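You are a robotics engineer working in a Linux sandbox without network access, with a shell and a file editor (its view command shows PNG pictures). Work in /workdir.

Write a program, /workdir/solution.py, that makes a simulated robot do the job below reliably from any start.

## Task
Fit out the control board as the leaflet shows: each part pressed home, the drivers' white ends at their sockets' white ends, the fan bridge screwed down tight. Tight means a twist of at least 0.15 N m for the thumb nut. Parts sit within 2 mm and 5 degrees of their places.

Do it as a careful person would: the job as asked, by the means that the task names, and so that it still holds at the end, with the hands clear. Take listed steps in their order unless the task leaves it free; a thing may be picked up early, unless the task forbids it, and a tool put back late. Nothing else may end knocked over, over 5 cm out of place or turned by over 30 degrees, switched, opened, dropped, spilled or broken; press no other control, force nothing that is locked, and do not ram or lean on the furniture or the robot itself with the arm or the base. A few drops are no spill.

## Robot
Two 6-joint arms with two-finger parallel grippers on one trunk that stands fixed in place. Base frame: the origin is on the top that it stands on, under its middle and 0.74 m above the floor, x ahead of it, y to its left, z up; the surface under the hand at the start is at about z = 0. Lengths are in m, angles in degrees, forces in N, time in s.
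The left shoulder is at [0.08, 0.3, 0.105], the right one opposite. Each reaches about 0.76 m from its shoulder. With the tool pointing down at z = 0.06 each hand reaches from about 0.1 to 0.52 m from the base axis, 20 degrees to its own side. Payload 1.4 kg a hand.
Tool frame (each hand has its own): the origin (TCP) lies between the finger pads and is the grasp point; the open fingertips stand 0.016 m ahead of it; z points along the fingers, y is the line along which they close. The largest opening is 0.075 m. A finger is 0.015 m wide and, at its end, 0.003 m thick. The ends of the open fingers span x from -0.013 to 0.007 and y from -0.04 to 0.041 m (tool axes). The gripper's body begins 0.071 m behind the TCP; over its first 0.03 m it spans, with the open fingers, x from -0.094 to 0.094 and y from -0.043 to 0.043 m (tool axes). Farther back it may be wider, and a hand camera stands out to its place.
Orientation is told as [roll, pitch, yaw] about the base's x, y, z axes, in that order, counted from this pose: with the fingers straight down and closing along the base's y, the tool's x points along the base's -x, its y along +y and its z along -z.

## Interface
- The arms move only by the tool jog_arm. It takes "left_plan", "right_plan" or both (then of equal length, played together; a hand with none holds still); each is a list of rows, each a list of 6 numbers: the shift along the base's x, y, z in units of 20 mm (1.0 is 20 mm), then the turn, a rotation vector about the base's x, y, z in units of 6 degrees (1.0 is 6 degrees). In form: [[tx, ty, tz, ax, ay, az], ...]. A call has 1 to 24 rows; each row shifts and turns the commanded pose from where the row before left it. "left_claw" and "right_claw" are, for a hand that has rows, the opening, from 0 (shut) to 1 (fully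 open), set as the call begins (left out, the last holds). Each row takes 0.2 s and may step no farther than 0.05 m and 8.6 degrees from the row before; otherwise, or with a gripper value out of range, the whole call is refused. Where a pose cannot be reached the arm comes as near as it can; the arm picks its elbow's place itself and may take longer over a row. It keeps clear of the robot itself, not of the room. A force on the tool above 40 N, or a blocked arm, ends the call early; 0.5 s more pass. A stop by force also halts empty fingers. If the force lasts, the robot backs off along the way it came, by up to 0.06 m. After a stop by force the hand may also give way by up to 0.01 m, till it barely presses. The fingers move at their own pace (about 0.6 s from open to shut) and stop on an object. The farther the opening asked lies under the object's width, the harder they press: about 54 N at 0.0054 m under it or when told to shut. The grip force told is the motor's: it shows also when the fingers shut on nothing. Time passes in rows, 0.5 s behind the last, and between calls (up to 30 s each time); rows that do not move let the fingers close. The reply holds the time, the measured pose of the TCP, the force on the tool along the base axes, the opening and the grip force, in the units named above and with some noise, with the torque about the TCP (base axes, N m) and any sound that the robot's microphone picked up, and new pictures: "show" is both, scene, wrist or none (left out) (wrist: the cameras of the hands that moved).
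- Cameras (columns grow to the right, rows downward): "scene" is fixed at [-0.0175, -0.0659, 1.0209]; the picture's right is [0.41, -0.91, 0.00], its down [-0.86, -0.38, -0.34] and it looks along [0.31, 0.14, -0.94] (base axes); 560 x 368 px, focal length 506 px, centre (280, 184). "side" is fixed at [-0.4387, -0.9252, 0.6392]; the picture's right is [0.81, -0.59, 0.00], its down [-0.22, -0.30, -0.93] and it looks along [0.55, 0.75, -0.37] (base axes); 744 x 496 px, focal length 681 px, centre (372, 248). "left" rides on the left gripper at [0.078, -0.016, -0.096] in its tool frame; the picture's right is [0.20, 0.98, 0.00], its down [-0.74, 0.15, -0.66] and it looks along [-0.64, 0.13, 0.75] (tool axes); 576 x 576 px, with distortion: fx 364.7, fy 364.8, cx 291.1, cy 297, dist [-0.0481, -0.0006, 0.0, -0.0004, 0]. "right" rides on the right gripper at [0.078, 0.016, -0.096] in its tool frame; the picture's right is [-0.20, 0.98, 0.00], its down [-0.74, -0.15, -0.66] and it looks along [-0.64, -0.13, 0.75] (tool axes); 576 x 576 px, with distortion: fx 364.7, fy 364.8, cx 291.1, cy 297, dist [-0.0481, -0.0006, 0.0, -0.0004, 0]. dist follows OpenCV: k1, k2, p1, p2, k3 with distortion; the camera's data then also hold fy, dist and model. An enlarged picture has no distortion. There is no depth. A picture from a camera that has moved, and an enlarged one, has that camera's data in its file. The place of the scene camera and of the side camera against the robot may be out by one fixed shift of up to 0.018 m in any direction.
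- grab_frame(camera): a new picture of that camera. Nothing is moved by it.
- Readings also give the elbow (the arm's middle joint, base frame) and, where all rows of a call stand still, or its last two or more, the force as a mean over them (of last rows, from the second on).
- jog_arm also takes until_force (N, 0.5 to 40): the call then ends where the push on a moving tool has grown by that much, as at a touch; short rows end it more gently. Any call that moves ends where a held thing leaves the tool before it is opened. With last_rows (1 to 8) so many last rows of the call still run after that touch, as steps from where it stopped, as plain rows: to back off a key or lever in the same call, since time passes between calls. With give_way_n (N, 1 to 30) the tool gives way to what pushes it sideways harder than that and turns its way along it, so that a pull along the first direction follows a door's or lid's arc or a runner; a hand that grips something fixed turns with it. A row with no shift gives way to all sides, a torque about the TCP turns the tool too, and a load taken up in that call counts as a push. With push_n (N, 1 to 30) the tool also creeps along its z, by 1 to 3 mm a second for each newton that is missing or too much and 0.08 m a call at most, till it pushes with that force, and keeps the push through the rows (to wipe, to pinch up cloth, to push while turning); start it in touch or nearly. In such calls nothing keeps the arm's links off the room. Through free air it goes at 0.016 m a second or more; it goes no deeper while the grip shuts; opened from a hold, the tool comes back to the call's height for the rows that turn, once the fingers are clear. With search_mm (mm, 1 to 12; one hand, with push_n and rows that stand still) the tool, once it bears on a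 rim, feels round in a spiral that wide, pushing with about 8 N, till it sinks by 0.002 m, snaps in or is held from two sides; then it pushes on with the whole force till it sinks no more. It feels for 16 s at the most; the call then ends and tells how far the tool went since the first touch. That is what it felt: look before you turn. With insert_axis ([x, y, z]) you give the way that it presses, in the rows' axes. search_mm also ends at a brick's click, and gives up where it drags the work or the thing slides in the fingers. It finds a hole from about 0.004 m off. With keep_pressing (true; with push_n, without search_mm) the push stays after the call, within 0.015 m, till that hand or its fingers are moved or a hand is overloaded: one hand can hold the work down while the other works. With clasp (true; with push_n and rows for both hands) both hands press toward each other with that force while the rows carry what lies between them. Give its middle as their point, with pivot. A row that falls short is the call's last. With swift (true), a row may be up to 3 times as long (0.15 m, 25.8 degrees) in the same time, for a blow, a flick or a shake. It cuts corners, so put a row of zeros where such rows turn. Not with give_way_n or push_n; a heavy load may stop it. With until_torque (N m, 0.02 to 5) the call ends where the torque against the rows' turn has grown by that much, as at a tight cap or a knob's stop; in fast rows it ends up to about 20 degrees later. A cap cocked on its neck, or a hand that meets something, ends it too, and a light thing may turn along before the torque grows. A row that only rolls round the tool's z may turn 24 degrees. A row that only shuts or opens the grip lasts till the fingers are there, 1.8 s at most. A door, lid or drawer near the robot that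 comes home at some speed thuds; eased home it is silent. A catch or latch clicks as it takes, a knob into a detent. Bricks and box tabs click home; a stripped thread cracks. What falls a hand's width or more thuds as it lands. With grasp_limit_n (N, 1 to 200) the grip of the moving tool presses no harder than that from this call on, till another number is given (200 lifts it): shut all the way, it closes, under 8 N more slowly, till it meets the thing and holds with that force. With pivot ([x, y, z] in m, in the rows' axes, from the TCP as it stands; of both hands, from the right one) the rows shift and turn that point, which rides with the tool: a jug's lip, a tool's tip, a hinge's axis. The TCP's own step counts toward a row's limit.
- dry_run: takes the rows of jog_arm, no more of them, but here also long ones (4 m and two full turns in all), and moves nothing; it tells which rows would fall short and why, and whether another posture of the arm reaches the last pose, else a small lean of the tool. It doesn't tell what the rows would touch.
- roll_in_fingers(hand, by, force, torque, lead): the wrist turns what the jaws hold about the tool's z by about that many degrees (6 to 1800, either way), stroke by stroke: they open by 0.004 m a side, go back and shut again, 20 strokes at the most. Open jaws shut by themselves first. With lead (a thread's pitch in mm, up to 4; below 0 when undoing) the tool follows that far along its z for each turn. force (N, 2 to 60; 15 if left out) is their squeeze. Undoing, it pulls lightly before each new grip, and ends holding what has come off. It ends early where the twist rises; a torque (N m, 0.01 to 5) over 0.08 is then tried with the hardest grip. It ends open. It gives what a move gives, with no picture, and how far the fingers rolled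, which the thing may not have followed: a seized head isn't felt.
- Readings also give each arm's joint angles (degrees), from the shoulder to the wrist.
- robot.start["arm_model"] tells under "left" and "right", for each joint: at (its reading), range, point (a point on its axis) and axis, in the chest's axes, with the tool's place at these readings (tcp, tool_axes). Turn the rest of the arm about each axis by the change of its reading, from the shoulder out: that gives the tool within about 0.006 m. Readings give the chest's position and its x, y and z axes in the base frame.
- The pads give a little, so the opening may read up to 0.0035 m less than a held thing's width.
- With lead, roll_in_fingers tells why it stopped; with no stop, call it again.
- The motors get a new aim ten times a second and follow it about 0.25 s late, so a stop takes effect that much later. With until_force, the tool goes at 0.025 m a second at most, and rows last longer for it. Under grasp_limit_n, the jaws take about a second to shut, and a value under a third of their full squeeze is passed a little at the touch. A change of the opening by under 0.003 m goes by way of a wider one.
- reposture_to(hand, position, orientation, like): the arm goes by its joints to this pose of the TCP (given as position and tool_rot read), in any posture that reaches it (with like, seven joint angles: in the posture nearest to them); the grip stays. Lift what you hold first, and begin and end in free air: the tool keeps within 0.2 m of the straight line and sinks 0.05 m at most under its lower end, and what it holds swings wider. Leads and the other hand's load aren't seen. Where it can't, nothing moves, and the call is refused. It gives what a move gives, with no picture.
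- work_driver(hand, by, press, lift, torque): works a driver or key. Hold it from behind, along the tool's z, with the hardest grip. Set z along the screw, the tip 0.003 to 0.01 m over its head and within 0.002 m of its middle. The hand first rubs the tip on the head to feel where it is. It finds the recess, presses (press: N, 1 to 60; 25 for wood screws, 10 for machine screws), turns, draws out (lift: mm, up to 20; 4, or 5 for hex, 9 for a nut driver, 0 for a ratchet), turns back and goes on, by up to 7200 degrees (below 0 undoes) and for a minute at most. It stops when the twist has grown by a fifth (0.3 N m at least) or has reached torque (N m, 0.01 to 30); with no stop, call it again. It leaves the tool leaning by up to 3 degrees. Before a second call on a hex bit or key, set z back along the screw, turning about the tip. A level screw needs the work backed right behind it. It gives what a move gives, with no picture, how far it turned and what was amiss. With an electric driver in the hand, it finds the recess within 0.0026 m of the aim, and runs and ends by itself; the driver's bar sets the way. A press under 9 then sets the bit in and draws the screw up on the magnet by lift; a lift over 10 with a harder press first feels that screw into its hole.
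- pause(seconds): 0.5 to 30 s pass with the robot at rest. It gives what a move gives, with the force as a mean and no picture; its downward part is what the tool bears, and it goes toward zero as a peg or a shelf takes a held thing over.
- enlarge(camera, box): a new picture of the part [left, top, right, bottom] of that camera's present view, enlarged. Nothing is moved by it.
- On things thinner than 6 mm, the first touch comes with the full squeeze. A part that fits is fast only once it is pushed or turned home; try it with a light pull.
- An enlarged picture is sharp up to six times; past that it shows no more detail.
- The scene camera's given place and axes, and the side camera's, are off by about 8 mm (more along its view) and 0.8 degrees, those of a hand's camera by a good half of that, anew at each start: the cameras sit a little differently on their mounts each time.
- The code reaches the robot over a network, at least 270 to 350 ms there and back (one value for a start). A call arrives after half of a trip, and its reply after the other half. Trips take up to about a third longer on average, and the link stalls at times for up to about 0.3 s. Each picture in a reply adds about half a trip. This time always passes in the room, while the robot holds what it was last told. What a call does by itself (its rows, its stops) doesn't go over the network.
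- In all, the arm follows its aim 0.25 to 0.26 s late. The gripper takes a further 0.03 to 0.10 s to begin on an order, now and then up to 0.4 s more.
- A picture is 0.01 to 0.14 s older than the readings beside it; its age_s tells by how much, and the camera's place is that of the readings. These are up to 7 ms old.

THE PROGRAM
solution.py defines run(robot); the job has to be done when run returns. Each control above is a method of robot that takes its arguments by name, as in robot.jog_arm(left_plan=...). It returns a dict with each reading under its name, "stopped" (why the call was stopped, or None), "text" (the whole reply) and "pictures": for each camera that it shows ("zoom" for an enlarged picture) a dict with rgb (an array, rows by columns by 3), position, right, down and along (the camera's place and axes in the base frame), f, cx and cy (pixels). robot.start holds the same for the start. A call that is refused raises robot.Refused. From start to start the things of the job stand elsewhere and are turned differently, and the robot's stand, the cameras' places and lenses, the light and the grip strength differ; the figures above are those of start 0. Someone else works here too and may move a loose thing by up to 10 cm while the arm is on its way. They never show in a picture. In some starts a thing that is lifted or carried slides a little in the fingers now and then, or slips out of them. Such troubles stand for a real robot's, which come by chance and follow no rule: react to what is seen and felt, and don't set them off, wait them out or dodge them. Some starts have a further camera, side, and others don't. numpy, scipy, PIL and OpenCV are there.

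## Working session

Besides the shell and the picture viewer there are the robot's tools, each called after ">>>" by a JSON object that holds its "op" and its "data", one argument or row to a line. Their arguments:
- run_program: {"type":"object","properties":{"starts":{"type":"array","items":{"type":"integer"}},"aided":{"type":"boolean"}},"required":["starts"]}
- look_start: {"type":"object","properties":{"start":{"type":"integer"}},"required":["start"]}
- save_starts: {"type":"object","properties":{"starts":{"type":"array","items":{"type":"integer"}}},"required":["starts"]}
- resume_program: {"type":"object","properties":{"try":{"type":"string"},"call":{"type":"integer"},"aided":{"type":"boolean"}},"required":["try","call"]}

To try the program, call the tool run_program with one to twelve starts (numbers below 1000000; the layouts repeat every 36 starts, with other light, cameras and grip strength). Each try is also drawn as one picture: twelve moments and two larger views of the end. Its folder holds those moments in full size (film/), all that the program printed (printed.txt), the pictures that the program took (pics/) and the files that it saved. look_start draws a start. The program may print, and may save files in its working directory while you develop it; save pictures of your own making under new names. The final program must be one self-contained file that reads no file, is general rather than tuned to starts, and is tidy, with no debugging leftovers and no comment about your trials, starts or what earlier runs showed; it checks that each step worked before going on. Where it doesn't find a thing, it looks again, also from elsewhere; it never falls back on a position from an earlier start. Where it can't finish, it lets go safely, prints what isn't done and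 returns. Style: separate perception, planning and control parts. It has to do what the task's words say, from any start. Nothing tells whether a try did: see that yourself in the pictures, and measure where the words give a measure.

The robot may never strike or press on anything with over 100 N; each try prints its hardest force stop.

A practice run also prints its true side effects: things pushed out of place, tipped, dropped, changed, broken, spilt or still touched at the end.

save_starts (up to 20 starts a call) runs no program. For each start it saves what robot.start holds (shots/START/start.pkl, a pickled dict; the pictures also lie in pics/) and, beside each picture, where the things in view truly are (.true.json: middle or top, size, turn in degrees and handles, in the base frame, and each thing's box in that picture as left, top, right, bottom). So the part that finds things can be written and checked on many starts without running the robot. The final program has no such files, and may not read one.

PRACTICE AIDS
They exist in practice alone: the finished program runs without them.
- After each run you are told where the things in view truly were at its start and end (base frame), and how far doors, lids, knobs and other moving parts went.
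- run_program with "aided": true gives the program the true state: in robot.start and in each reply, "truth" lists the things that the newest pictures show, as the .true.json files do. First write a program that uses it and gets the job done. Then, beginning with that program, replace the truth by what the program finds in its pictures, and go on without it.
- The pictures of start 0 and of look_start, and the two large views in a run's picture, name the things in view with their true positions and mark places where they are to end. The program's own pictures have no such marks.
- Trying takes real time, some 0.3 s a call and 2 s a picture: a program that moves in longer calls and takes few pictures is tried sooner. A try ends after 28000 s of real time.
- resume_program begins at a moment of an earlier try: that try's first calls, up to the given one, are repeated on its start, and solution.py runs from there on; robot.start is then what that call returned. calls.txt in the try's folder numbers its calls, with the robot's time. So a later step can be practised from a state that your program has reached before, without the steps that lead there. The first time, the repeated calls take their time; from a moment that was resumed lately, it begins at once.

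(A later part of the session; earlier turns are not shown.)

```bash
cd /workdir; wc -l src/*.py; cat src/60_control.py
```

```text
    20 src/00_head.py
   178 src/10_geometry.py
    74 src/15_kinematics.py
   186 src/20_models.py
   266 src/30_fit.py
   177 src/40_calibration.py
   115 src/45_parts.py
   243 src/46_bench.py
   199 src/50_space.py
   252 src/55_grasps.py
   282 src/60_control.py
   268 src/70_eyes.py
   291 src/74_hands.py
   160 src/80_job.py
  2711 total


# ======================================================================================
# Control: the arms
# ======================================================================================

class Setback(Exception):
    """A step did not go as planned and has to be tried afresh."""


def tool_pose(position, angles):
    """The pose of a tool that is given in the robot's terms."""
    return pose(np.array(position) * 1000, Rotation.from_euler("xyz", angles, degrees=True).as_matrix() @ DOWN)


class Arm:
    """One arm: its readings, its command, and moves that allow for the friction in its joints."""
    ROW = np.array([20.0, 20.0, 20.0, 6.0, 6.0, 6.0])
    GRAIN = np.array([0.1, 0.1, 0.1, 0.01, 0.01, 0.01])  # the robot rounds each row to this
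    PLAY = np.array([0.15, 0.05, 0.05, 0.05, 0.05, 0.05])
    FRICTION = np.array([0.42, 0.74, 0.62, 0.42, 0.5, 0.42])
    STEP_ERROR = np.array([0.15, 0.2, 0.18, 0.1, 0.1, 0.1])
    STIFFNESS = np.array([80.0, 80.0, 80.0, 40.0, 10.0, 10.0])  # N m per radian

    def __init__(self, robot, side, terrain):
        self.robot, self.side = robot, side
        start = robot.start
        self.lens = start["pictures"][side]
        self.kinematics = Kinematics(start["arm_model"][side], np.array(start["chest position"]))
        self.model = ArmModel(self.kinematics, inv(self.told_tool(start)) @ camera_pose(self.lens))
        self.reach = Reach(self.model, terrain)
        self.q, self.play, self.trim = self.kinematics.joints(self.told_tool(start)), np.zeros(6), np.eye(4)
        self.aim, self.command, self.in_step = self.q, self.told_tool(start), False
        self.lead = {-1: -self.FRICTION, 1: self.FRICTION.copy()}
        self.load, self.held, self.gripped = None, np.eye(4), 0.0  # the part in the fingers, its pose there, their gap
        self.take(start)

    # Readings

    def told_tool(self, reply):
        return tool_pose(reply[self.side + "_position"], reply[self.side + "_tool_rot"])

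    def note(self, told_tool):
        q = self.kinematics.joints(told_tool)
        self.play, self.q = np.clip(self.play + (q - self.q) / self.PLAY, -1, 1), q

    def take(self, reply):
        self.note(self.told_tool(reply))
        self.gap, self.torque = reply[self.side + "_finger_gap"] * 1000, reply[self.side + "_torque"]
        return reply

    @property
    def tool(self):
        return self.trim @ self.model.tool(self.q, self.play)

    @property
    def carried(self):
        return self.tool @ self.held

    @property
    def lag(self):
        """How far the tool is held back from its command."""
        return pose_gap(self.command, self.kinematics.forward(self.q))[0]

    def joints_for(self, tool):
        """Joints for a tool pose, leaned as little as it takes to reach it."""
        axis = unit(np.cross(EZ, tool[:3, 3] - self.kinematics.base))
        for lean in sorted(np.arange(-20, 20.5, 1.0), key=abs):
            q = self.model.joints(inv(self.trim) @ pose(tool[:3, 3], rot(axis * lean) @ tool[:3, :3]), self.play)
            margins = np.minimum(q - self.kinematics.range[:, 0], self.kinematics.range[:, 1] - q)
            if np.all(margins > (-3, 0.8, 6, 0.8, -3, -3)):
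                return q
        raise Setback(f"the {self.side} arm can't reach there")

    def has_room(self, tool):
        """Whether the arm keeps clear of the robot's body at a tool pose and over it; where it is folded up, the robot is asked."""
        for q in self.model.rough_joints(np.array([tool, shifted(tool, EZ * 35)])):
            if q[2] > 128:
                row = difference(self.kinematics.forward(q), self.command) / self.ROW
                with suppress(self.robot.Refused):
                    if "no clear posture" in self.robot.dry_run(**{self.side + "_plan": [row.tolist()]})["text"]:
                        return False
        return True

    def view(self, point=None, radius=0.0):
        """A picture of the whole field of the hand's camera, or enlarged round a point."""
        box = np.array([0, 0, 576, 576])
        if point is not None:
            local = apply(inv(self.tool @ self.model.mount), point)
            half = np.clip(self.lens["f"] * radius / local[2], 48, 288)
            slopes = local[:2] / local[2]
            middle = self.lens["f"] * slopes * (1 - 0.048 * slopes @ slopes) + (self.lens["cx"], self.lens["cy"])
            box = np.tile(np.round(np.clip(middle, half, 576 - half) - half), 2) + np.repeat([0, np.floor(2 * half)], 2)
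        picture = self.robot.enlarge(camera=self.side, box=[int(v) for v in np.clip(box, 0, 576)])["pictures"]["zoom"]
        self.note(camera_pose(picture) @ inv(self.model.told_mount))
        return View(picture, self.tool @ self.model.mount)

    def blockers(self):
        """What of the hand stands in its camera's way."""
        return [(gripper_shape(round(self.gap)), self.tool)] + ([(self.load.kind.shape, self.carried)] if self.load else [])

    # Commands

    def call(self, control, **arguments):
        try:
            return self.take(getattr(self.robot, control)(**arguments))
        except self.robot.Refused as refusal:
            raise Setback(f"the {self.side} arm refused: {refusal}") from None

    def jog(self, path, opening=None):
        """Commands the joints along a path, a row or more for each point of it."""
        path = [self.aim, *np.clip(path, self.kinematics.range[:, 0] + 0.3, self.kinematics.range[:, 1] - 0.3)]
        path = np.concatenate([resample(np.array(pair), self.kinematics, 1.12)[1:] for pair in zip(path[:-1], path[1:])])
        claw = {} if opening is None else {self.side + "_claw": float(np.clip(opening / FULL_OPENING, 0, 1))}
        for first in range(0, len(path), 24):
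            command, rows = self.command, []
            for aim in path[first:first + 24]:
                step = np.round(difference(self.kinematics.forward(aim), command) / self.GRAIN) * self.GRAIN
                command = nudged(command, step)
                rows.append((step / self.ROW).tolist())
            reply = self.call("jog_arm", **{self.side + "_plan": rows}, **claw)
            self.aim, self.command = aim, command
            if reply["stopped"] or "out of reach" in reply["text"]:
                self.aim, self.command, self.in_step = self.q, self.told_tool(reply), False
                raise Setback(f"the {self.side} arm stopped early: {reply['stopped'] or 'out of reach'}")
        return reply

    def restart(self):
        """Goes by the joints to where it stands; after that the command is exactly known again."""
        q = np.clip(self.q, self.kinematics.range[:, 0] + 2, self.kinematics.range[:, 1] - 2)
        tool = self.kinematics.forward(q)
        position = (tool[:3, 3] / 1000).round(4).tolist()
        angles = Rotation.from_matrix(tool[:3, :3] @ DOWN).as_euler("xyz", degrees=True).round(1).tolist()
        self.in_step = True
        self.call("reposture_to", hand=self.side, position=position, orientation=angles, like=np.insert(q, 2, 0.0).tolist())
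        self.aim, self.command = q, tool_pose(position, angles)

    def slack(self):
        """The command's lead on the joints at which they have no urge either way."""
        return (self.lead[1] + self.lead[-1]) / 2

    def bearing(self, force, point):
        """The command's lead on the joints with which a point of the tool exerts this force."""
        levers = np.degrees(self.kinematics.jacobian(self.q, point)[:3]) / 1000
        return np.degrees(force @ levers / self.STIFFNESS)

    def follow(self, way, pace=1.0, opening=None, dwell=2, bearing=0.0):
        """Moves along joint waypoints, leading each joint by its friction and by any bearing."""
        path = resample(np.array(way), self.kinematics, pace, ease=np.abs(way[-1] - way[0]).max() > 3) + bearing
        ways, leads = np.zeros(6), []
        for move in np.diff(path, axis=0):
            ways = np.where(np.abs(move) > 0.02, np.sign(move), ways)
            leads.append(np.select([ways > 0, ways < 0], [self.lead[1], self.lead[-1]], self.slack()))
        commands = path[1:] + leads
        self.jog([*commands, *[commands[-1]] * dwell, path[-1] + self.slack()], opening)

    def glide(self, tool, pace=0.3):
        """Moves the tool along a straight line."""
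        start = self.tool
        step = difference(tool, start)
        count = int(np.linalg.norm(step[:3]) / 10) + 1
        self.follow([self.q] + [self.joints_for(nudged(start, step * (k + 1) / count)) for k in range(count)], pace)

    def rise(self, shift, pace=0.3):
        """Shifts the tool as nearly as the arm can."""
        self.follow([self.q] + [self.reach.lifted(self.q, shift * share) for share in (0.25, 0.5, 0.75, 1)], pace, dwell=1)

    def nudge(self, step):
        """Turns the joints by small amounts, and learns from how far they went."""
        before = self.q
        self.follow([before, before + step])
        for joint in np.flatnonzero(np.abs(step) > 0.02):
            way = int(np.sign(step[joint]))
            lead = self.lead[way][joint] + np.clip(0.4 * (before[joint] + step[joint] - self.q[joint]), -0.1, 0.1)
            self.lead[way][joint] = way * np.clip(way * lead, 0.35 * self.FRICTION[joint], 1.7 * self.FRICTION[joint])

    def settle(self, tool, tolerance, point=(0, 0, 0), rounds=5):
        """Brings a point of the tool to its goal with as few and as light joints as will do; tells if it is there."""
        tolerance = np.asarray(tolerance, float)
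        for remaining in range(rounds, -1, -1):
            now = self.tool @ pose(point)
            error = difference(tool @ pose(point), now) / tolerance
            if np.abs(error).max() <= 1 or not remaining:
                return np.abs(error).max() <= 1
            J = self.kinematics.jacobian(self.q + self.model.errors[:6], now[:3, 3]) / tolerance[:, None]
            options = []
            for used in itertools.product((0.0, 1.0), repeat=6):
                A = J * used
                step = np.linalg.solve(A.T @ A + 0.01 * np.eye(6), A.T @ error)
                left = np.abs(error - A @ step)
                options.append((np.sum(left ** 2) + np.sum((A * self.STEP_ERROR) ** 2) + 100 * max(left.max() - 0.7, 0), step))
            self.nudge(min(options, key=lambda option: option[0])[1])

    def raised(self, tool, height):
        """The pose from which the shoulder alone brings the tool down by this height to the one given."""
        q = self.joints_for(tool)
        q[1] += height / self.kinematics.jacobian(q, tool[:3, 3])[2, 1]
        return self.trim @ self.model.tool(q, self.play)

    def lower(self, level):
        """Lowers the tool to a level, or till it rests lightly on something, by the shoulder alone."""
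        rate = self.kinematics.jacobian(self.q, self.tool[:3, 3])[2, 1]
        command, way = self.q + self.slack(), -np.sign(rate)
        command[1] = self.q[1] + way * 0.7 * self.FRICTION[1]
        for attempt in range(4):
            above, before = self.tool[2, 3] - level, self.q[1]
            if above < 0.5:
                break
            command[1] -= 0.9 * min(above, 2.5 if attempt else np.inf) / rate
            self.jog([*np.linspace(self.aim, command, int(above / 2.5) + 2)[1:], command])
            if way * (command[1] - self.q[1]) > self.FRICTION[1] + 0.6 and abs(self.q[1] - before) < 0.15 + (not attempt) * 9:
                break

    def push(self, force, point):
        """Bears down on a point with so many newtons; tells whether a part was heard to snap home."""
        command = self.q + self.slack() + self.bearing(-EZ * force, point)
        return "snap" in self.jog([(self.aim + command) / 2, command, command, command])["text"]

    def relax(self):
        """Lets go of any push."""
        self.jog(np.linspace(self.aim, self.q + self.slack(), 4)[1:])

    def grip(self, opening):
        self.jog([self.q + self.slack()] * 3, opening)


class Trunk:
    """Both arms; it takes them through free air."""

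    def __init__(self, robot, bench):
        self.bench = bench
        self.arms = [Arm(robot, side, bench.terrain) for side in ("left", "right")]
        self.body = [box_between(pose(), (-55, -55, 0), (55, 55, 95)), box_between(pose((0, 0, 60), rot(EY * -19)), (-25, -25, 0), (20, 25, 600)),
                     box_between(pose(), (-150, -260, 0), (0, 260, 150))]
        self.feet = [pose((*arm.kinematics.base[:2], 0)) for arm in self.arms]
        self.body += [box_between(foot, (-38, -103, 0), (38, 103, 6)) for foot in self.feet]
        bench.terrain.take([], [circle(*foot[:2, 3], 220) for foot in self.feet])

    def other(self, arm):
        return self.arms[arm is self.arms[0]]

    def nearest(self, point):
        """The arms, first the one that suits a point best."""
        return sorted(self.arms, key=lambda arm: 70 * self.is_parked(arm) - 2 * arm.reach.side * point[1])

    def parking(self, arm):
        return arm.kinematics.joints(pose((270, 420 * arm.reach.side, 170), rot(EZ * 25 * arm.reach.side) @ DOWN))

    def is_parked(self, arm):
        return np.abs(arm.q - self.parking(arm)).max() < 5

    def boxes(self, arm, without=(), parked=True, snug=False):
        """Everything besides the terrain that this arm has to keep clear of; the feet with room to spare, or snug."""
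        other = self.other(arm)
        feet = [box_between(foot, *(((-30, -30, 0), (30, 30, 100)) if snug else ((-45, -45, 0), (55, 45, 140)))) for foot in self.feet]
        return self.bench.boxes([*without, arm.load]) + self.body + feet + other.reach.bulk(self.parking(other) if parked else other.q)

    def park(self, arm):
        if not self.is_parked(arm):
            self.move(arm, self.parking(arm))

    def travel(self, arm, goal, opening=None):
        """Takes an arm to these joints, after the other has got out of the way."""
        self.park(self.other(arm))
        self.move(arm, goal, opening)

    def move(self, arm, goal, opening=None):
        hand = arm.reach.hand(max(arm.gap, opening or 0), load=arm.load and (arm.load.kind.shape, arm.held))
        try:
            if not arm.in_step:
                arm.restart()
            way = arm.reach.route(arm.q, goal, hand, self.boxes(arm, parked=False))
            if way is None:
                raise Setback(f"no clear way for the {arm.side} arm")
            arm.trim = np.eye(4)
            arm.follow(way, 0.8 if arm.load else 1.0, opening, dwell=1)
            if arm.lag > 25:
                arm.relax()
                raise Setback(f"the {arm.side} arm was held back")
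        except Setback:
            arm.reach.shunned.append(goal)
            raise
```

```bash
cd /workdir; cat src/80_job.py
```

```text
# ======================================================================================
# The job
# ======================================================================================

def stands_in(part, seat):
    """Whether a part has entered its place."""
    offset = offset_from(part.kind, part.pose, seat)
    return np.hypot(*offset[:2]) < 3.5 and offset[2] < part.kind.pins + 0.5 and np.linalg.norm(offset[3:]) < 27


def is_seated(offset):
    return offset is not None and np.hypot(*offset[:2]) < 1.9 and abs(offset[2]) < 1.4 and np.linalg.norm(offset[3:5]) < 4


class Job:
    def __init__(self, robot):
        self.bench = Bench()
        self.trunk = Trunk(robot, self.bench)
        self.eyes = Eyes(self.trunk)
        self.hands = Hands(self.eyes)
        self.undone = [name for step in STEPS for name, _, _ in step]

    def carry_out(self):
        """Does the leaflet's steps in their order, up to one that can't be done."""
        self.eyes.calibrate()
        self.eyes.survey()
        for step in STEPS:
            for name, kind, place in 2 * step:
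                if name in self.undone and self.fit(name, kind, self.bench.board @ pose(place)):
                    self.undone.remove(name)
            if any(name in self.undone for name, _, _ in step):
                return

    def fit(self, name, kind, seat):
        """Brings a part of this kind home, move by move; tells whether that worked."""
        part = None
        for arm in self.trunk.arms:
            arm.reach.shunned.clear()
        for _ in range(12):
            try:
                while self.bench.last_seen:
                    lost, near = self.bench.last_seen.popitem()
                    self.eyes.survey(near, [lost])
                if not self.bench.loose(kind):
                    self.eyes.survey(seat[:3, 3], [kind])
                if not self.bench.loose(kind):
                    print(f"{name}: no {kind.name} was found")
                    return False
                if part not in self.bench.loose(kind):
                    part = min(self.bench.loose(kind), key=lambda each: not stands_in(each, seat) and (
                        300 * each.setbacks + np.linalg.norm(each.middle - seat[:3, 3])))
                if self.advance(part, seat):
                    part.home = True
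                    return True
            except Setback as setback:
                print(f"{name}: {setback}; trying again")
                self.hands.recover()
                if part is not None:
                    part.setbacks, part = part.setbacks + 1, None
        return False

    def advance(self, part, seat):
        """Makes the next move of a part; tells whether it is home now."""
        self.eyes.inspect(part)
        if stands_in(part, seat) and part.kind is not BRIDGE and (part.kind is NUT or part.setbacks % 3 < 2):
            return self.finish(part, seat)
        others = [other for other in self.bench.loose() if other is not part]
        target = bounding_boxes(part.kind.shape, seat)
        hindering = [other for other in others if box_gaps(other.corners[None], np.zeros(len(other.corners)), target, 9).min() < 4]
        move = None if hindering else self.next_move(part, seat)
        if move is None:
            if self.eyes.look_round(part.middle):
                return False
            part, move = self.room_for(part, seat, hindering or others)
        arm = self.hands.pick(part, move)
        if not move.final:
            part.rests += (move.target[2, :3],)
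            self.hands.set_down(arm, move.target)
            return False
        snapped = self.hands.insert(arm, seat)
        self.hands.let_go(arm, RELEASE_OPENING)
        offset = self.eyes.check_seat(arm, part, seat)
        if is_seated(offset) and (snapped or part.kind is BRIDGE):
            return True
        if offset is None or part.kind is BRIDGE or not stands_in(part, seat):
            raise Setback(f"the {part.kind.name} does not sit in its place")
        return self.finish(part, seat)

    def planners(self, part, rough):
        """Planners for a part: with the fingers opened wide, then less."""
        boxes = [self.trunk.boxes(arm, [part], snug=rough) for arm in self.trunk.arms]
        spots = free_spots(boxes[0], self.bench.terrain, part.middle, part.kind.shape.reach)
        grasps = pinches_of(part.kind, part.pose) if rough else grasps_of(part.kind)
        return [MovePlanner([arm.reach for arm in self.trunk.arms], part.kind, grasps, boxes, self.bench.board, spots, spare)
                for spare in (SPARE_OPENING, RELEASE_OPENING)]

    def possible(self, side, tool):
        return self.trunk.arms[side].has_room(tool)

    def plan(self, part, wanted, rough=False):
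        """The first move that one of a part's planners gives and for which the arm has room, or None."""
        moves = (wanted(planner) for planner in self.planners(part, rough))
        return next((move for move in moves if move and self.possible(move.arm, move.source @ move.grasp)), None)

    def plan_clearing(self, part):
        return self.plan(part, lambda planner: planner.clear_away(part.pose, self.possible), rough=True)

    def next_move(self, part, seat):
        """A move that gets a part on toward its place, or None."""
        move = self.plan_clearing(part) if part.misses % 3 == 2 else None
        move = move or self.plan(part, lambda planner: planner.toward(part.pose, seat, part.rests))
        if move is None and part.pose[2, 2] < 0.9:
            move = self.plan(part, lambda planner: planner.aside(part.pose, 0.45))
        return move

    def room_for(self, part, seat, others):
        """Which part to set aside, and how: the nearest to this part or to its place, or else the part itself."""
        def distance(other):
            return min(np.linalg.norm(other.middle - point) for point in (part.middle, seat[:3, 3])) - other.kind.shape.reach

        for other in sorted(others, key=distance):
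            if distance(other) < 45 + part.kind.shape.reach:
                self.eyes.inspect(other)
                if move := self.plan(other, lambda planner: planner.aside(other.pose)) or self.plan_clearing(other):
                    return other, move
        if move := self.plan_clearing(part):
            return part, move
        raise Setback(f"there is no way to take the {part.kind.name}")

    def finish(self, part, seat):
        """Gets a part home that already stands in its place."""
        if part.kind is NUT:
            self.hands.screw_down(part, seat)
            return True
        arm, tool = self.hands.hover(part, seat)
        offset = self.eyes.check_seat(arm, part, seat)
        for _ in range(2):
            if offset is None or not stands_in(part, seat):
                break
            self.hands.press(arm, part, tool)
            offset = self.eyes.check_seat(arm, part, seat)
            if is_seated(offset):
                return True
        raise Setback(f"the {part.kind.name} did not go home")


def run(robot):
    job = Job(robot)
    try:
        job.carry_out()
    except Setback as setback:
        print(f"Stopped: {setback}")
    finally:
        job.hands.recover()
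        for arm in job.trunk.arms:
            with suppress(Setback):
                job.trunk.park(arm)
        print("Not done: " + ", ".join(job.undone) if job.undone else "The board is fitted out.")
```

```bash
cd /workdir; grep -n "no clear posture" runs/024_start24/debug.txt | cut -c1-420 | head -12; cat src/74_hands.py
```

```text
43: 109  298      [dry_run] right hand would fall short: row 1 (row 1: the arm would meet the other arm; short by 0.043 m and 9.0 degrees; no clear posture reaches the last pose from here; it does with the tool turned by [-6.0, -8.0, -11.0] degrees about the base axes)
45: 110  298      [dry_run] right hand would fall short: row 1 (row 1: the arm would meet the other arm; short by 0.043 m and 9.0 degrees; no clear posture reaches the last pose from here; it does with the tool turned by [-6.0, -8.0, -11.0] degrees about the base axes)
48: 111  298      [dry_run] right hand would fall short: row 1 (row 1: the arm would meet the other arm; short by 0.128 m and 24.0 degrees; no clear posture reaches the last pose from here; it does with the tool turned by [-7.0, -8.0, -10.0] degrees about the base axes)
50: 112  298      [dry_run] right hand would fall short: row 1 (row 1: the arm would meet the other arm; short by 0.128 m and 24.0 degrees; no clear posture reaches the last pose from here; it does with the tool turned by [-7.0, -8.0, -10.0] degrees about the base axes)


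# ======================================================================================
# Handling: taking parts, setting them down and putting them home
# ======================================================================================

PUSHES = (10, 16, 22, 27, 31)
FINGERTIPS = np.array([-0.8, 0, 16])
NUT_TWIST = 0.28  # N m as read, mean of two readings; friction in the wrist takes a little of it


def clear_height(tool, part):
    """How far a tool at a part has to rise for its fingertips to be well over it."""
    return part.corners[:, 2].max() - apply(tool, FINGER_CORNERS)[:, 2].min() + 16


class Hands:
    """The steps of the work; each one checks its outcome and raises a Setback if that is amiss."""

    def __init__(self, eyes):
        self.eyes, self.trunk, self.bench = eyes, eyes.trunk, eyes.bench

    def costs(self, arm, tools, opening, without=(), lift=0.0):
        return arm.reach.costs(tools, arm.reach.hand(opening), self.trunk.boxes(arm, without), lift, least=-0.7)

    # Taking and setting down

    def reach_round(self, part, move):
        """Brings the open fingers round a part."""
        arm, opening, part.pose = self.trunk.arms[move.arm], move.width + move.spare, move.source
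        goal = part.pose @ move.grasp
        way_up = unit(EZ - goal[:3, 1] * goal[2, 1])
        height = clear_height(goal, part)
        self.trunk.travel(arm, arm.joints_for(shifted(goal, way_up * height)), opening)
        if not self.eyes.refit(arm, part):
            raise Setback(f"the {part.kind.name} is no longer where it was")
        seen = part.pose
        self.bench.ground(part)
        arm.trim = part.pose @ inv(seen) @ arm.trim
        planned, goal = goal, part.pose @ move.grasp
        if np.any(np.array(pose_gap(goal, planned)) > 4) and np.isinf(self.costs(arm, shifted(goal, 2 * EZ)[None], opening, [part])):
            raise Setback(f"the {part.kind.name} has shifted")
        fine = min(move.spare / 12, 0.8)
        over = shifted(goal, way_up * (height - 11))
        arm.glide(over)
        arm.settle(over, (2.5 * fine, 2.5 * fine, 3, 1.5, 1.5, 2), rounds=2)
        ready = arm.raised(goal, 3.0)
        arm.glide(ready, 0.15)
        arm.settle(ready, (fine, fine, 1.8, 1.2, 1.2, 1.5), rounds=3)
        to_the_table = apply(goal, FINGER_CORNERS)[:, 2].min() < part.corners[:, 2].min() + 2.2
        arm.lower(goal[2, 3] - 4.5 * to_the_table)
        return arm

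    def pick(self, part, move):
        part.misses += 1
        arm = self.reach_round(part, move)
        for _ in range(2):
            with suppress(Setback):
                arm.grip(0.0)
                break
        if not (1 if move.rough else move.width - 4.5) < arm.gap < move.width + 2:
            arm.grip(move.width + move.spare)
            raise Setback(f"the {part.kind.name} was not gripped")
        arm.load, arm.held, arm.gripped = part, inv(arm.tool) @ part.pose, arm.gap
        if self.way_out(arm).any():
            self.work_loose(arm)
        self.lift(arm)
        if not self.eyes.measure_load(arm) and not move.rough:
            raise Setback(f"the {part.kind.name} can't be made out in the fingers")
        part.misses = 0
        return arm

    def way_out(self, arm):
        return way_out(arm.load.kind, arm.carried, self.bench.board)

    def work_loose(self, arm):
        """Draws a load that is caught in the printed board out sideways, twisting it to and fro till it gives."""
        start, outward = arm.carried, unit(self.way_out(arm))
        for stroke in range(40):
            origin = arm.carried[:3, 3]
            twisted = pose((*origin[:2], start[2, 3]), rot(EZ * 16 * (-1) ** stroke) @ start[:3, :3])
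            bearing = arm.bearing(9 * outward + 6 * EZ, origin)
            arm.follow([arm.q, arm.joints_for(twisted @ inv(arm.held))], dwell=0, bearing=bearing)
            if np.linalg.norm(arm.carried[:3, 3] - origin) > 12:
                break
        arm.relax()

    def lift(self, arm):
        """Raises the hand; a load that turns out to be caught is let go of where it is."""
        level = arm.tool[2, 3]
        arm.rise(EZ * 32)
        if arm.load and (arm.lag > 14 and arm.tool[2, 3] < level + 16 or self.way_out(arm).any()):
            name = arm.load.kind.name
            arm.relax()
            self.let_go(arm, RELEASE_OPENING)
            raise Setback(f"the {name} is caught")

    def let_go(self, arm, spare):
        """Opens the fingers and draws them up and away."""
        part, part.pose = arm.load, arm.carried
        part.covariance = np.linalg.inv(belief(2, 3))
        arm.load = None
        arm.grip(arm.gap + 1 + spare)
        arm.rise(EZ * clear_height(arm.tool, part))

    def set_down(self, arm, target=None):
        """Sets the load down at the target, or else wherever it can rest."""
        part = arm.load
        spots = free_spots(self.trunk.boxes(arm), self.bench.terrain, arm.tool[:3, 3], part.kind.shape.reach)
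        targets = [resting_pose(part.kind, spot, up, heading) for up in part.kind.rests for spot in spots for heading in range(0, 360, 20)]
        targets = np.array([part.pose] + targets + ([] if target is None else [target]))
        costs = np.min([self.costs(arm, pose(EZ * drop) @ targets @ inv(arm.held), arm.gap + RELEASE_OPENING) + drop for drop in (2.5, 6)], axis=0)
        costs[0] = min(costs[0] + 25, 99)
        if target is not None:
            costs[:-1] += 10 + 10 * np.linalg.norm(targets[:-1, 2, :3] - target[2, :3], axis=1)
        target = targets[costs.argmin()]
        self.trunk.travel(arm, arm.joints_for(shifted(target @ inv(arm.held), EZ * 26)))
        self.eyes.measure_load(arm)
        goal = target @ inv(arm.held)
        ready = arm.raised(goal, 5.0)
        arm.glide(ready, 0.2)
        arm.settle(ready, (3, 3, 2.5, 0.8, 0.8, 3), rounds=3)
        arm.lower(goal[2, 3] - 1.5)
        self.let_go(arm, 10)
        self.bench.ground(part)

    # Putting home

    def line_up(self, arm, seat):
        """Brings the load's pins, or its holes, just over their place."""
        kind = arm.load.kind
        entry = shifted(seat, EZ * kind.pins)
        shift, tilt, turn = kind.leeway
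        for attempt in range(7):
            self.eyes.register(arm, entry[:3, 3], kind.shape.reach + 22)
            goal = arm.raised(entry @ inv(arm.held), 3.5)
            tip = apply(arm.held, EZ * kind.shape.lo[:, 2].min())
            tolerance = np.array([shift, shift, 1.5, tilt, tilt, turn]) * (1.4 + 0.3 * max(attempt - 2, 0))
            if arm.settle(goal, tolerance, tip, rounds=0):
                return
            if pose_gap(arm.tool, goal)[0] > 4:
                arm.glide(shifted(goal, EZ * 1.5), 0.15)
            arm.settle(goal, tolerance / 1.4, tip)
        raise Setback(f"the {kind.name} could not be lined up")

    def insert(self, arm, seat):
        """Puts the load into its place as far as the hand can follow; tells whether it snapped home."""
        part, kind = arm.load, arm.load.kind
        seats, heights = like_poses(kind, seat), np.arange(0, kind.pins - 1.4, 0.75)
        costs = np.array([self.costs(arm, pose(EZ * (height + 1)) @ seats @ inv(arm.held), arm.gap + 2) + height for height in heights])
        entries = pose(EZ * kind.pins) @ seats @ inv(arm.held)
        costs += arm.reach.joint_costs(entries) + arm.reach.sway(entries) + np.nan_to_num(np.abs(arm.model.rough_joints(entries)[:, 5])) / 60
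        if np.isinf(costs.min()):
            raise Setback(f"the {kind.name} sits badly in the fingers")
        seat = seats[costs.min(0).argmin()]
        floor = heights[np.isfinite(costs[:, costs.min(0).argmin()])][0]
        self.trunk.travel(arm, arm.joints_for(shifted(seat @ inv(arm.held), EZ * (kind.pins + 16))))
        for _ in range(4):
            self.line_up(arm, seat)
            snapped = (self.slip_on if kind in (BRIDGE, NUT) else self.push_in)(arm, seat, floor)
            if snapped is not None:
                arm.relax()
                return snapped
            arm.rise(EZ * 9, 0.15)
        raise Setback(f"the {kind.name} would not go in")

    def push_in(self, arm, seat, floor):
        """Pushes the load in, no lower than the floor; None if it missed, else whether it snapped home."""
        kind = arm.load.kind
        arm.lower(arm.tool[2, 3] - (arm.carried[2, 3] - seat[2, 3]) + max(kind.pins - 3, floor))
        for force in PUSHES if angle_between(arm.tool[:3, 2], -EZ) < 30 else PUSHES[:2]:
            if floor and arm.carried[2, 3] - seat[2, 3] < floor + 0.3:
                break
            if arm.push(force, arm.carried[:3, 3]):
                return True
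            if force == PUSHES[0] and arm.carried[2, 3] - seat[2, 3] > kind.pins - 2.5:
                self.eyes.register(arm, seat[:3, 3], kind.shape.reach + 22)
                if arm.carried[2, 3] - seat[2, 3] > kind.pins - 0.9:
                    return None
        return False

    def slip_on(self, arm, seat, floor):
        """Lowers the load over its studs; None if it missed."""
        kind = arm.load.kind
        arm.lower(arm.tool[2, 3] - (arm.carried[2, 3] - seat[2, 3]) + kind.pins - 4.5)
        self.eyes.register(arm, seat[:3, 3], kind.shape.reach + 22)
        ends = apply(arm.carried, [(x, 0, 0) for x in (POST_X if kind is BRIDGE else [0])])
        if ends[:, 2].max() - seat[2, 3] > kind.pins - 0.9:
            return None
        if kind is BRIDGE:
            arm.glide(seat @ inv(arm.held), 0.1)
            arm.push(4, arm.carried[:3, 3])
        return False

    def hover(self, part, seat):
        """Brings the fingertips, a little apart, over a part that stands in its place; gives the arm and the tool's pose on the part."""
        shape = part.kind.shape
        top, opening = apply(seat, EZ * shape.hi[:, 2].max()), 2 * shape.hi[:, 0].max() - 8.5
        turns = np.array(list(itertools.product((-90, 90), range(-16, 17, 4))))
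        tools = np.array([pose(top, seat[:3, :3] @ rot(EZ * heading) @ rot(EY * lean) @ DOWN) @ pose(-FINGERTIPS) for heading, lean in turns])
        costs = np.array([self.costs(arm, tools, opening, [part], part.kind.pins + 4) + np.abs(turns[:, 1]) / 2 + self.trunk.is_parked(arm)
                          for arm in self.trunk.arms])
        side, k = np.unravel_index(costs.argmin(), costs.shape)
        if np.isinf(costs[side, k]):
            raise Setback(f"the {part.kind.name} can't be reached from above")
        arm = self.trunk.arms[side]
        self.trunk.travel(arm, arm.joints_for(shifted(tools[k], EZ * (part.kind.pins + 22))), opening)
        return arm, tools[k]

    def press(self, arm, part, tool):
        """Presses a part home with the fingertips."""
        goal = shifted(tool, apply(part.pose, EZ * part.kind.shape.hi[:, 2].max()) - apply(tool, FINGERTIPS))
        ready = arm.raised(goal, 4.0)
        arm.glide(ready, 0.2)
        arm.settle(ready, (0.8, 0.8, 2, 1.5, 1.5, 4), FINGERTIPS, rounds=3)
        arm.lower(goal[2, 3] - 1.5)
        snapped = any(arm.push(force, apply(arm.tool, FINGERTIPS)) for force in PUSHES)
        arm.relax()
        arm.rise(EZ * 26)
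        return snapped

    def screw_down(self, nut, seat):
        """Turns a nut that stands on its stud, stroke by stroke, till it is down and tight."""
        plans = [plan_stroke(arm.reach, seat, self.trunk.boxes(arm, [nut])) for arm in self.trunk.arms]
        arm, (_, run) = max(zip(self.trunk.arms, plans), key=lambda option: option[1][0] - 30 * self.trunk.is_parked(option[0]))
        if len(run) * STROKE_STEP < 60:
            raise Setback("there is no room to turn the thumb nut")
        opening, tight, heights = NUT.holds[0][1] + SPARE_OPENING, False, []
        patience = int(2 * 360 / (len(run) * STROKE_STEP)) + 3
        self.trunk.travel(arm, arm.joints_for(shifted(run[0], EZ * 36)), opening)
        while len(heights) <= patience or min(heights[-patience:]) < min(heights[:-patience]) - 0.2:
            offset = self.eyes.check_seat(arm, nut, seat)
            if offset is None or np.hypot(*offset[:2]) > 3:
                raise Setback("the thumb nut is not on its stud")
            if tight and offset[2] < 1.8:
                return arm.rise(EZ * 30)
            heights.append(offset[2])
            tools = pose((*offset[:2], max(offset[2], 0))) @ run
            if arm.tool[2, 3] > tools[0, 2, 3] + 4:
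                arm.glide(tools[0], 0.2)
            arm.settle(tools[0], (0.6, 0.6, 1.5, 1.5, 1.5, 5), EZ * 7, rounds=3)
            tight = self.stroke(arm, tools, opening, 5 if offset[2] < 2.8 else len(run))
        raise Setback("the thumb nut did not get tight")

    def stroke(self, arm, tools, opening, at_a_time):
        """Grips a nut, turns it through these tool poses or till it is tight, lets go and turns back; tells if it is tight."""
        way, twists = np.array([arm.joints_for(tool) for tool in tools]), [0.0, 0.0]
        try:
            arm.grip(0.0)
            turning = way + (arm.q - way[0]) * (1, 1, 1, 1, 1, 0)
            for first in range(1, len(way), at_a_time):
                arm.follow([arm.q, *turning[first:first + at_a_time]], bearing=arm.bearing(-6 * EZ, arm.tool[:3, 3]))
                twists.append(arm.torque[2])
                if np.mean(twists[-2:]) > NUT_TWIST:
                    break
        finally:
            arm.grip(opening)
        arm.follow([arm.q, *way[:first + at_a_time - 1][::-1]])
        return np.mean(twists[-2:]) > NUT_TWIST

    # After a setback

    def back_off(self, arm):
        if arm.load and abs(arm.gap - arm.gripped) > 3.5:
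            self.eyes.lose(arm.load, arm.carried[:3, 3])
            arm.load = None
        for _ in range(2):
            with suppress(Setback):
                arm.relax()
                if arm.tool[2, 3] < 85:
                    self.lift(arm)
                break

    def recover(self):
        """Gets both hands empty and into free air."""
        for arm in self.trunk.arms:
            if not self.trunk.is_parked(arm) or arm.load:
                arm.reach.shunned.append(arm.q)
                self.back_off(arm)
            for _ in range(4):
                if arm.load:
                    try:
                        self.set_down(arm)
                    except Setback:
                        self.back_off(arm)
            if arm.load:
                with suppress(Setback):
                    lowest = apply(arm.carried, arm.load.kind.shape.corners)[:, 2].min()
                    arm.glide(shifted(arm.tool, EZ * (self.bench.level_under(arm.tool[:3, 3]) - lowest)), 0.15)
                with suppress(Setback):
                    self.let_go(arm, RELEASE_OPENING)
```

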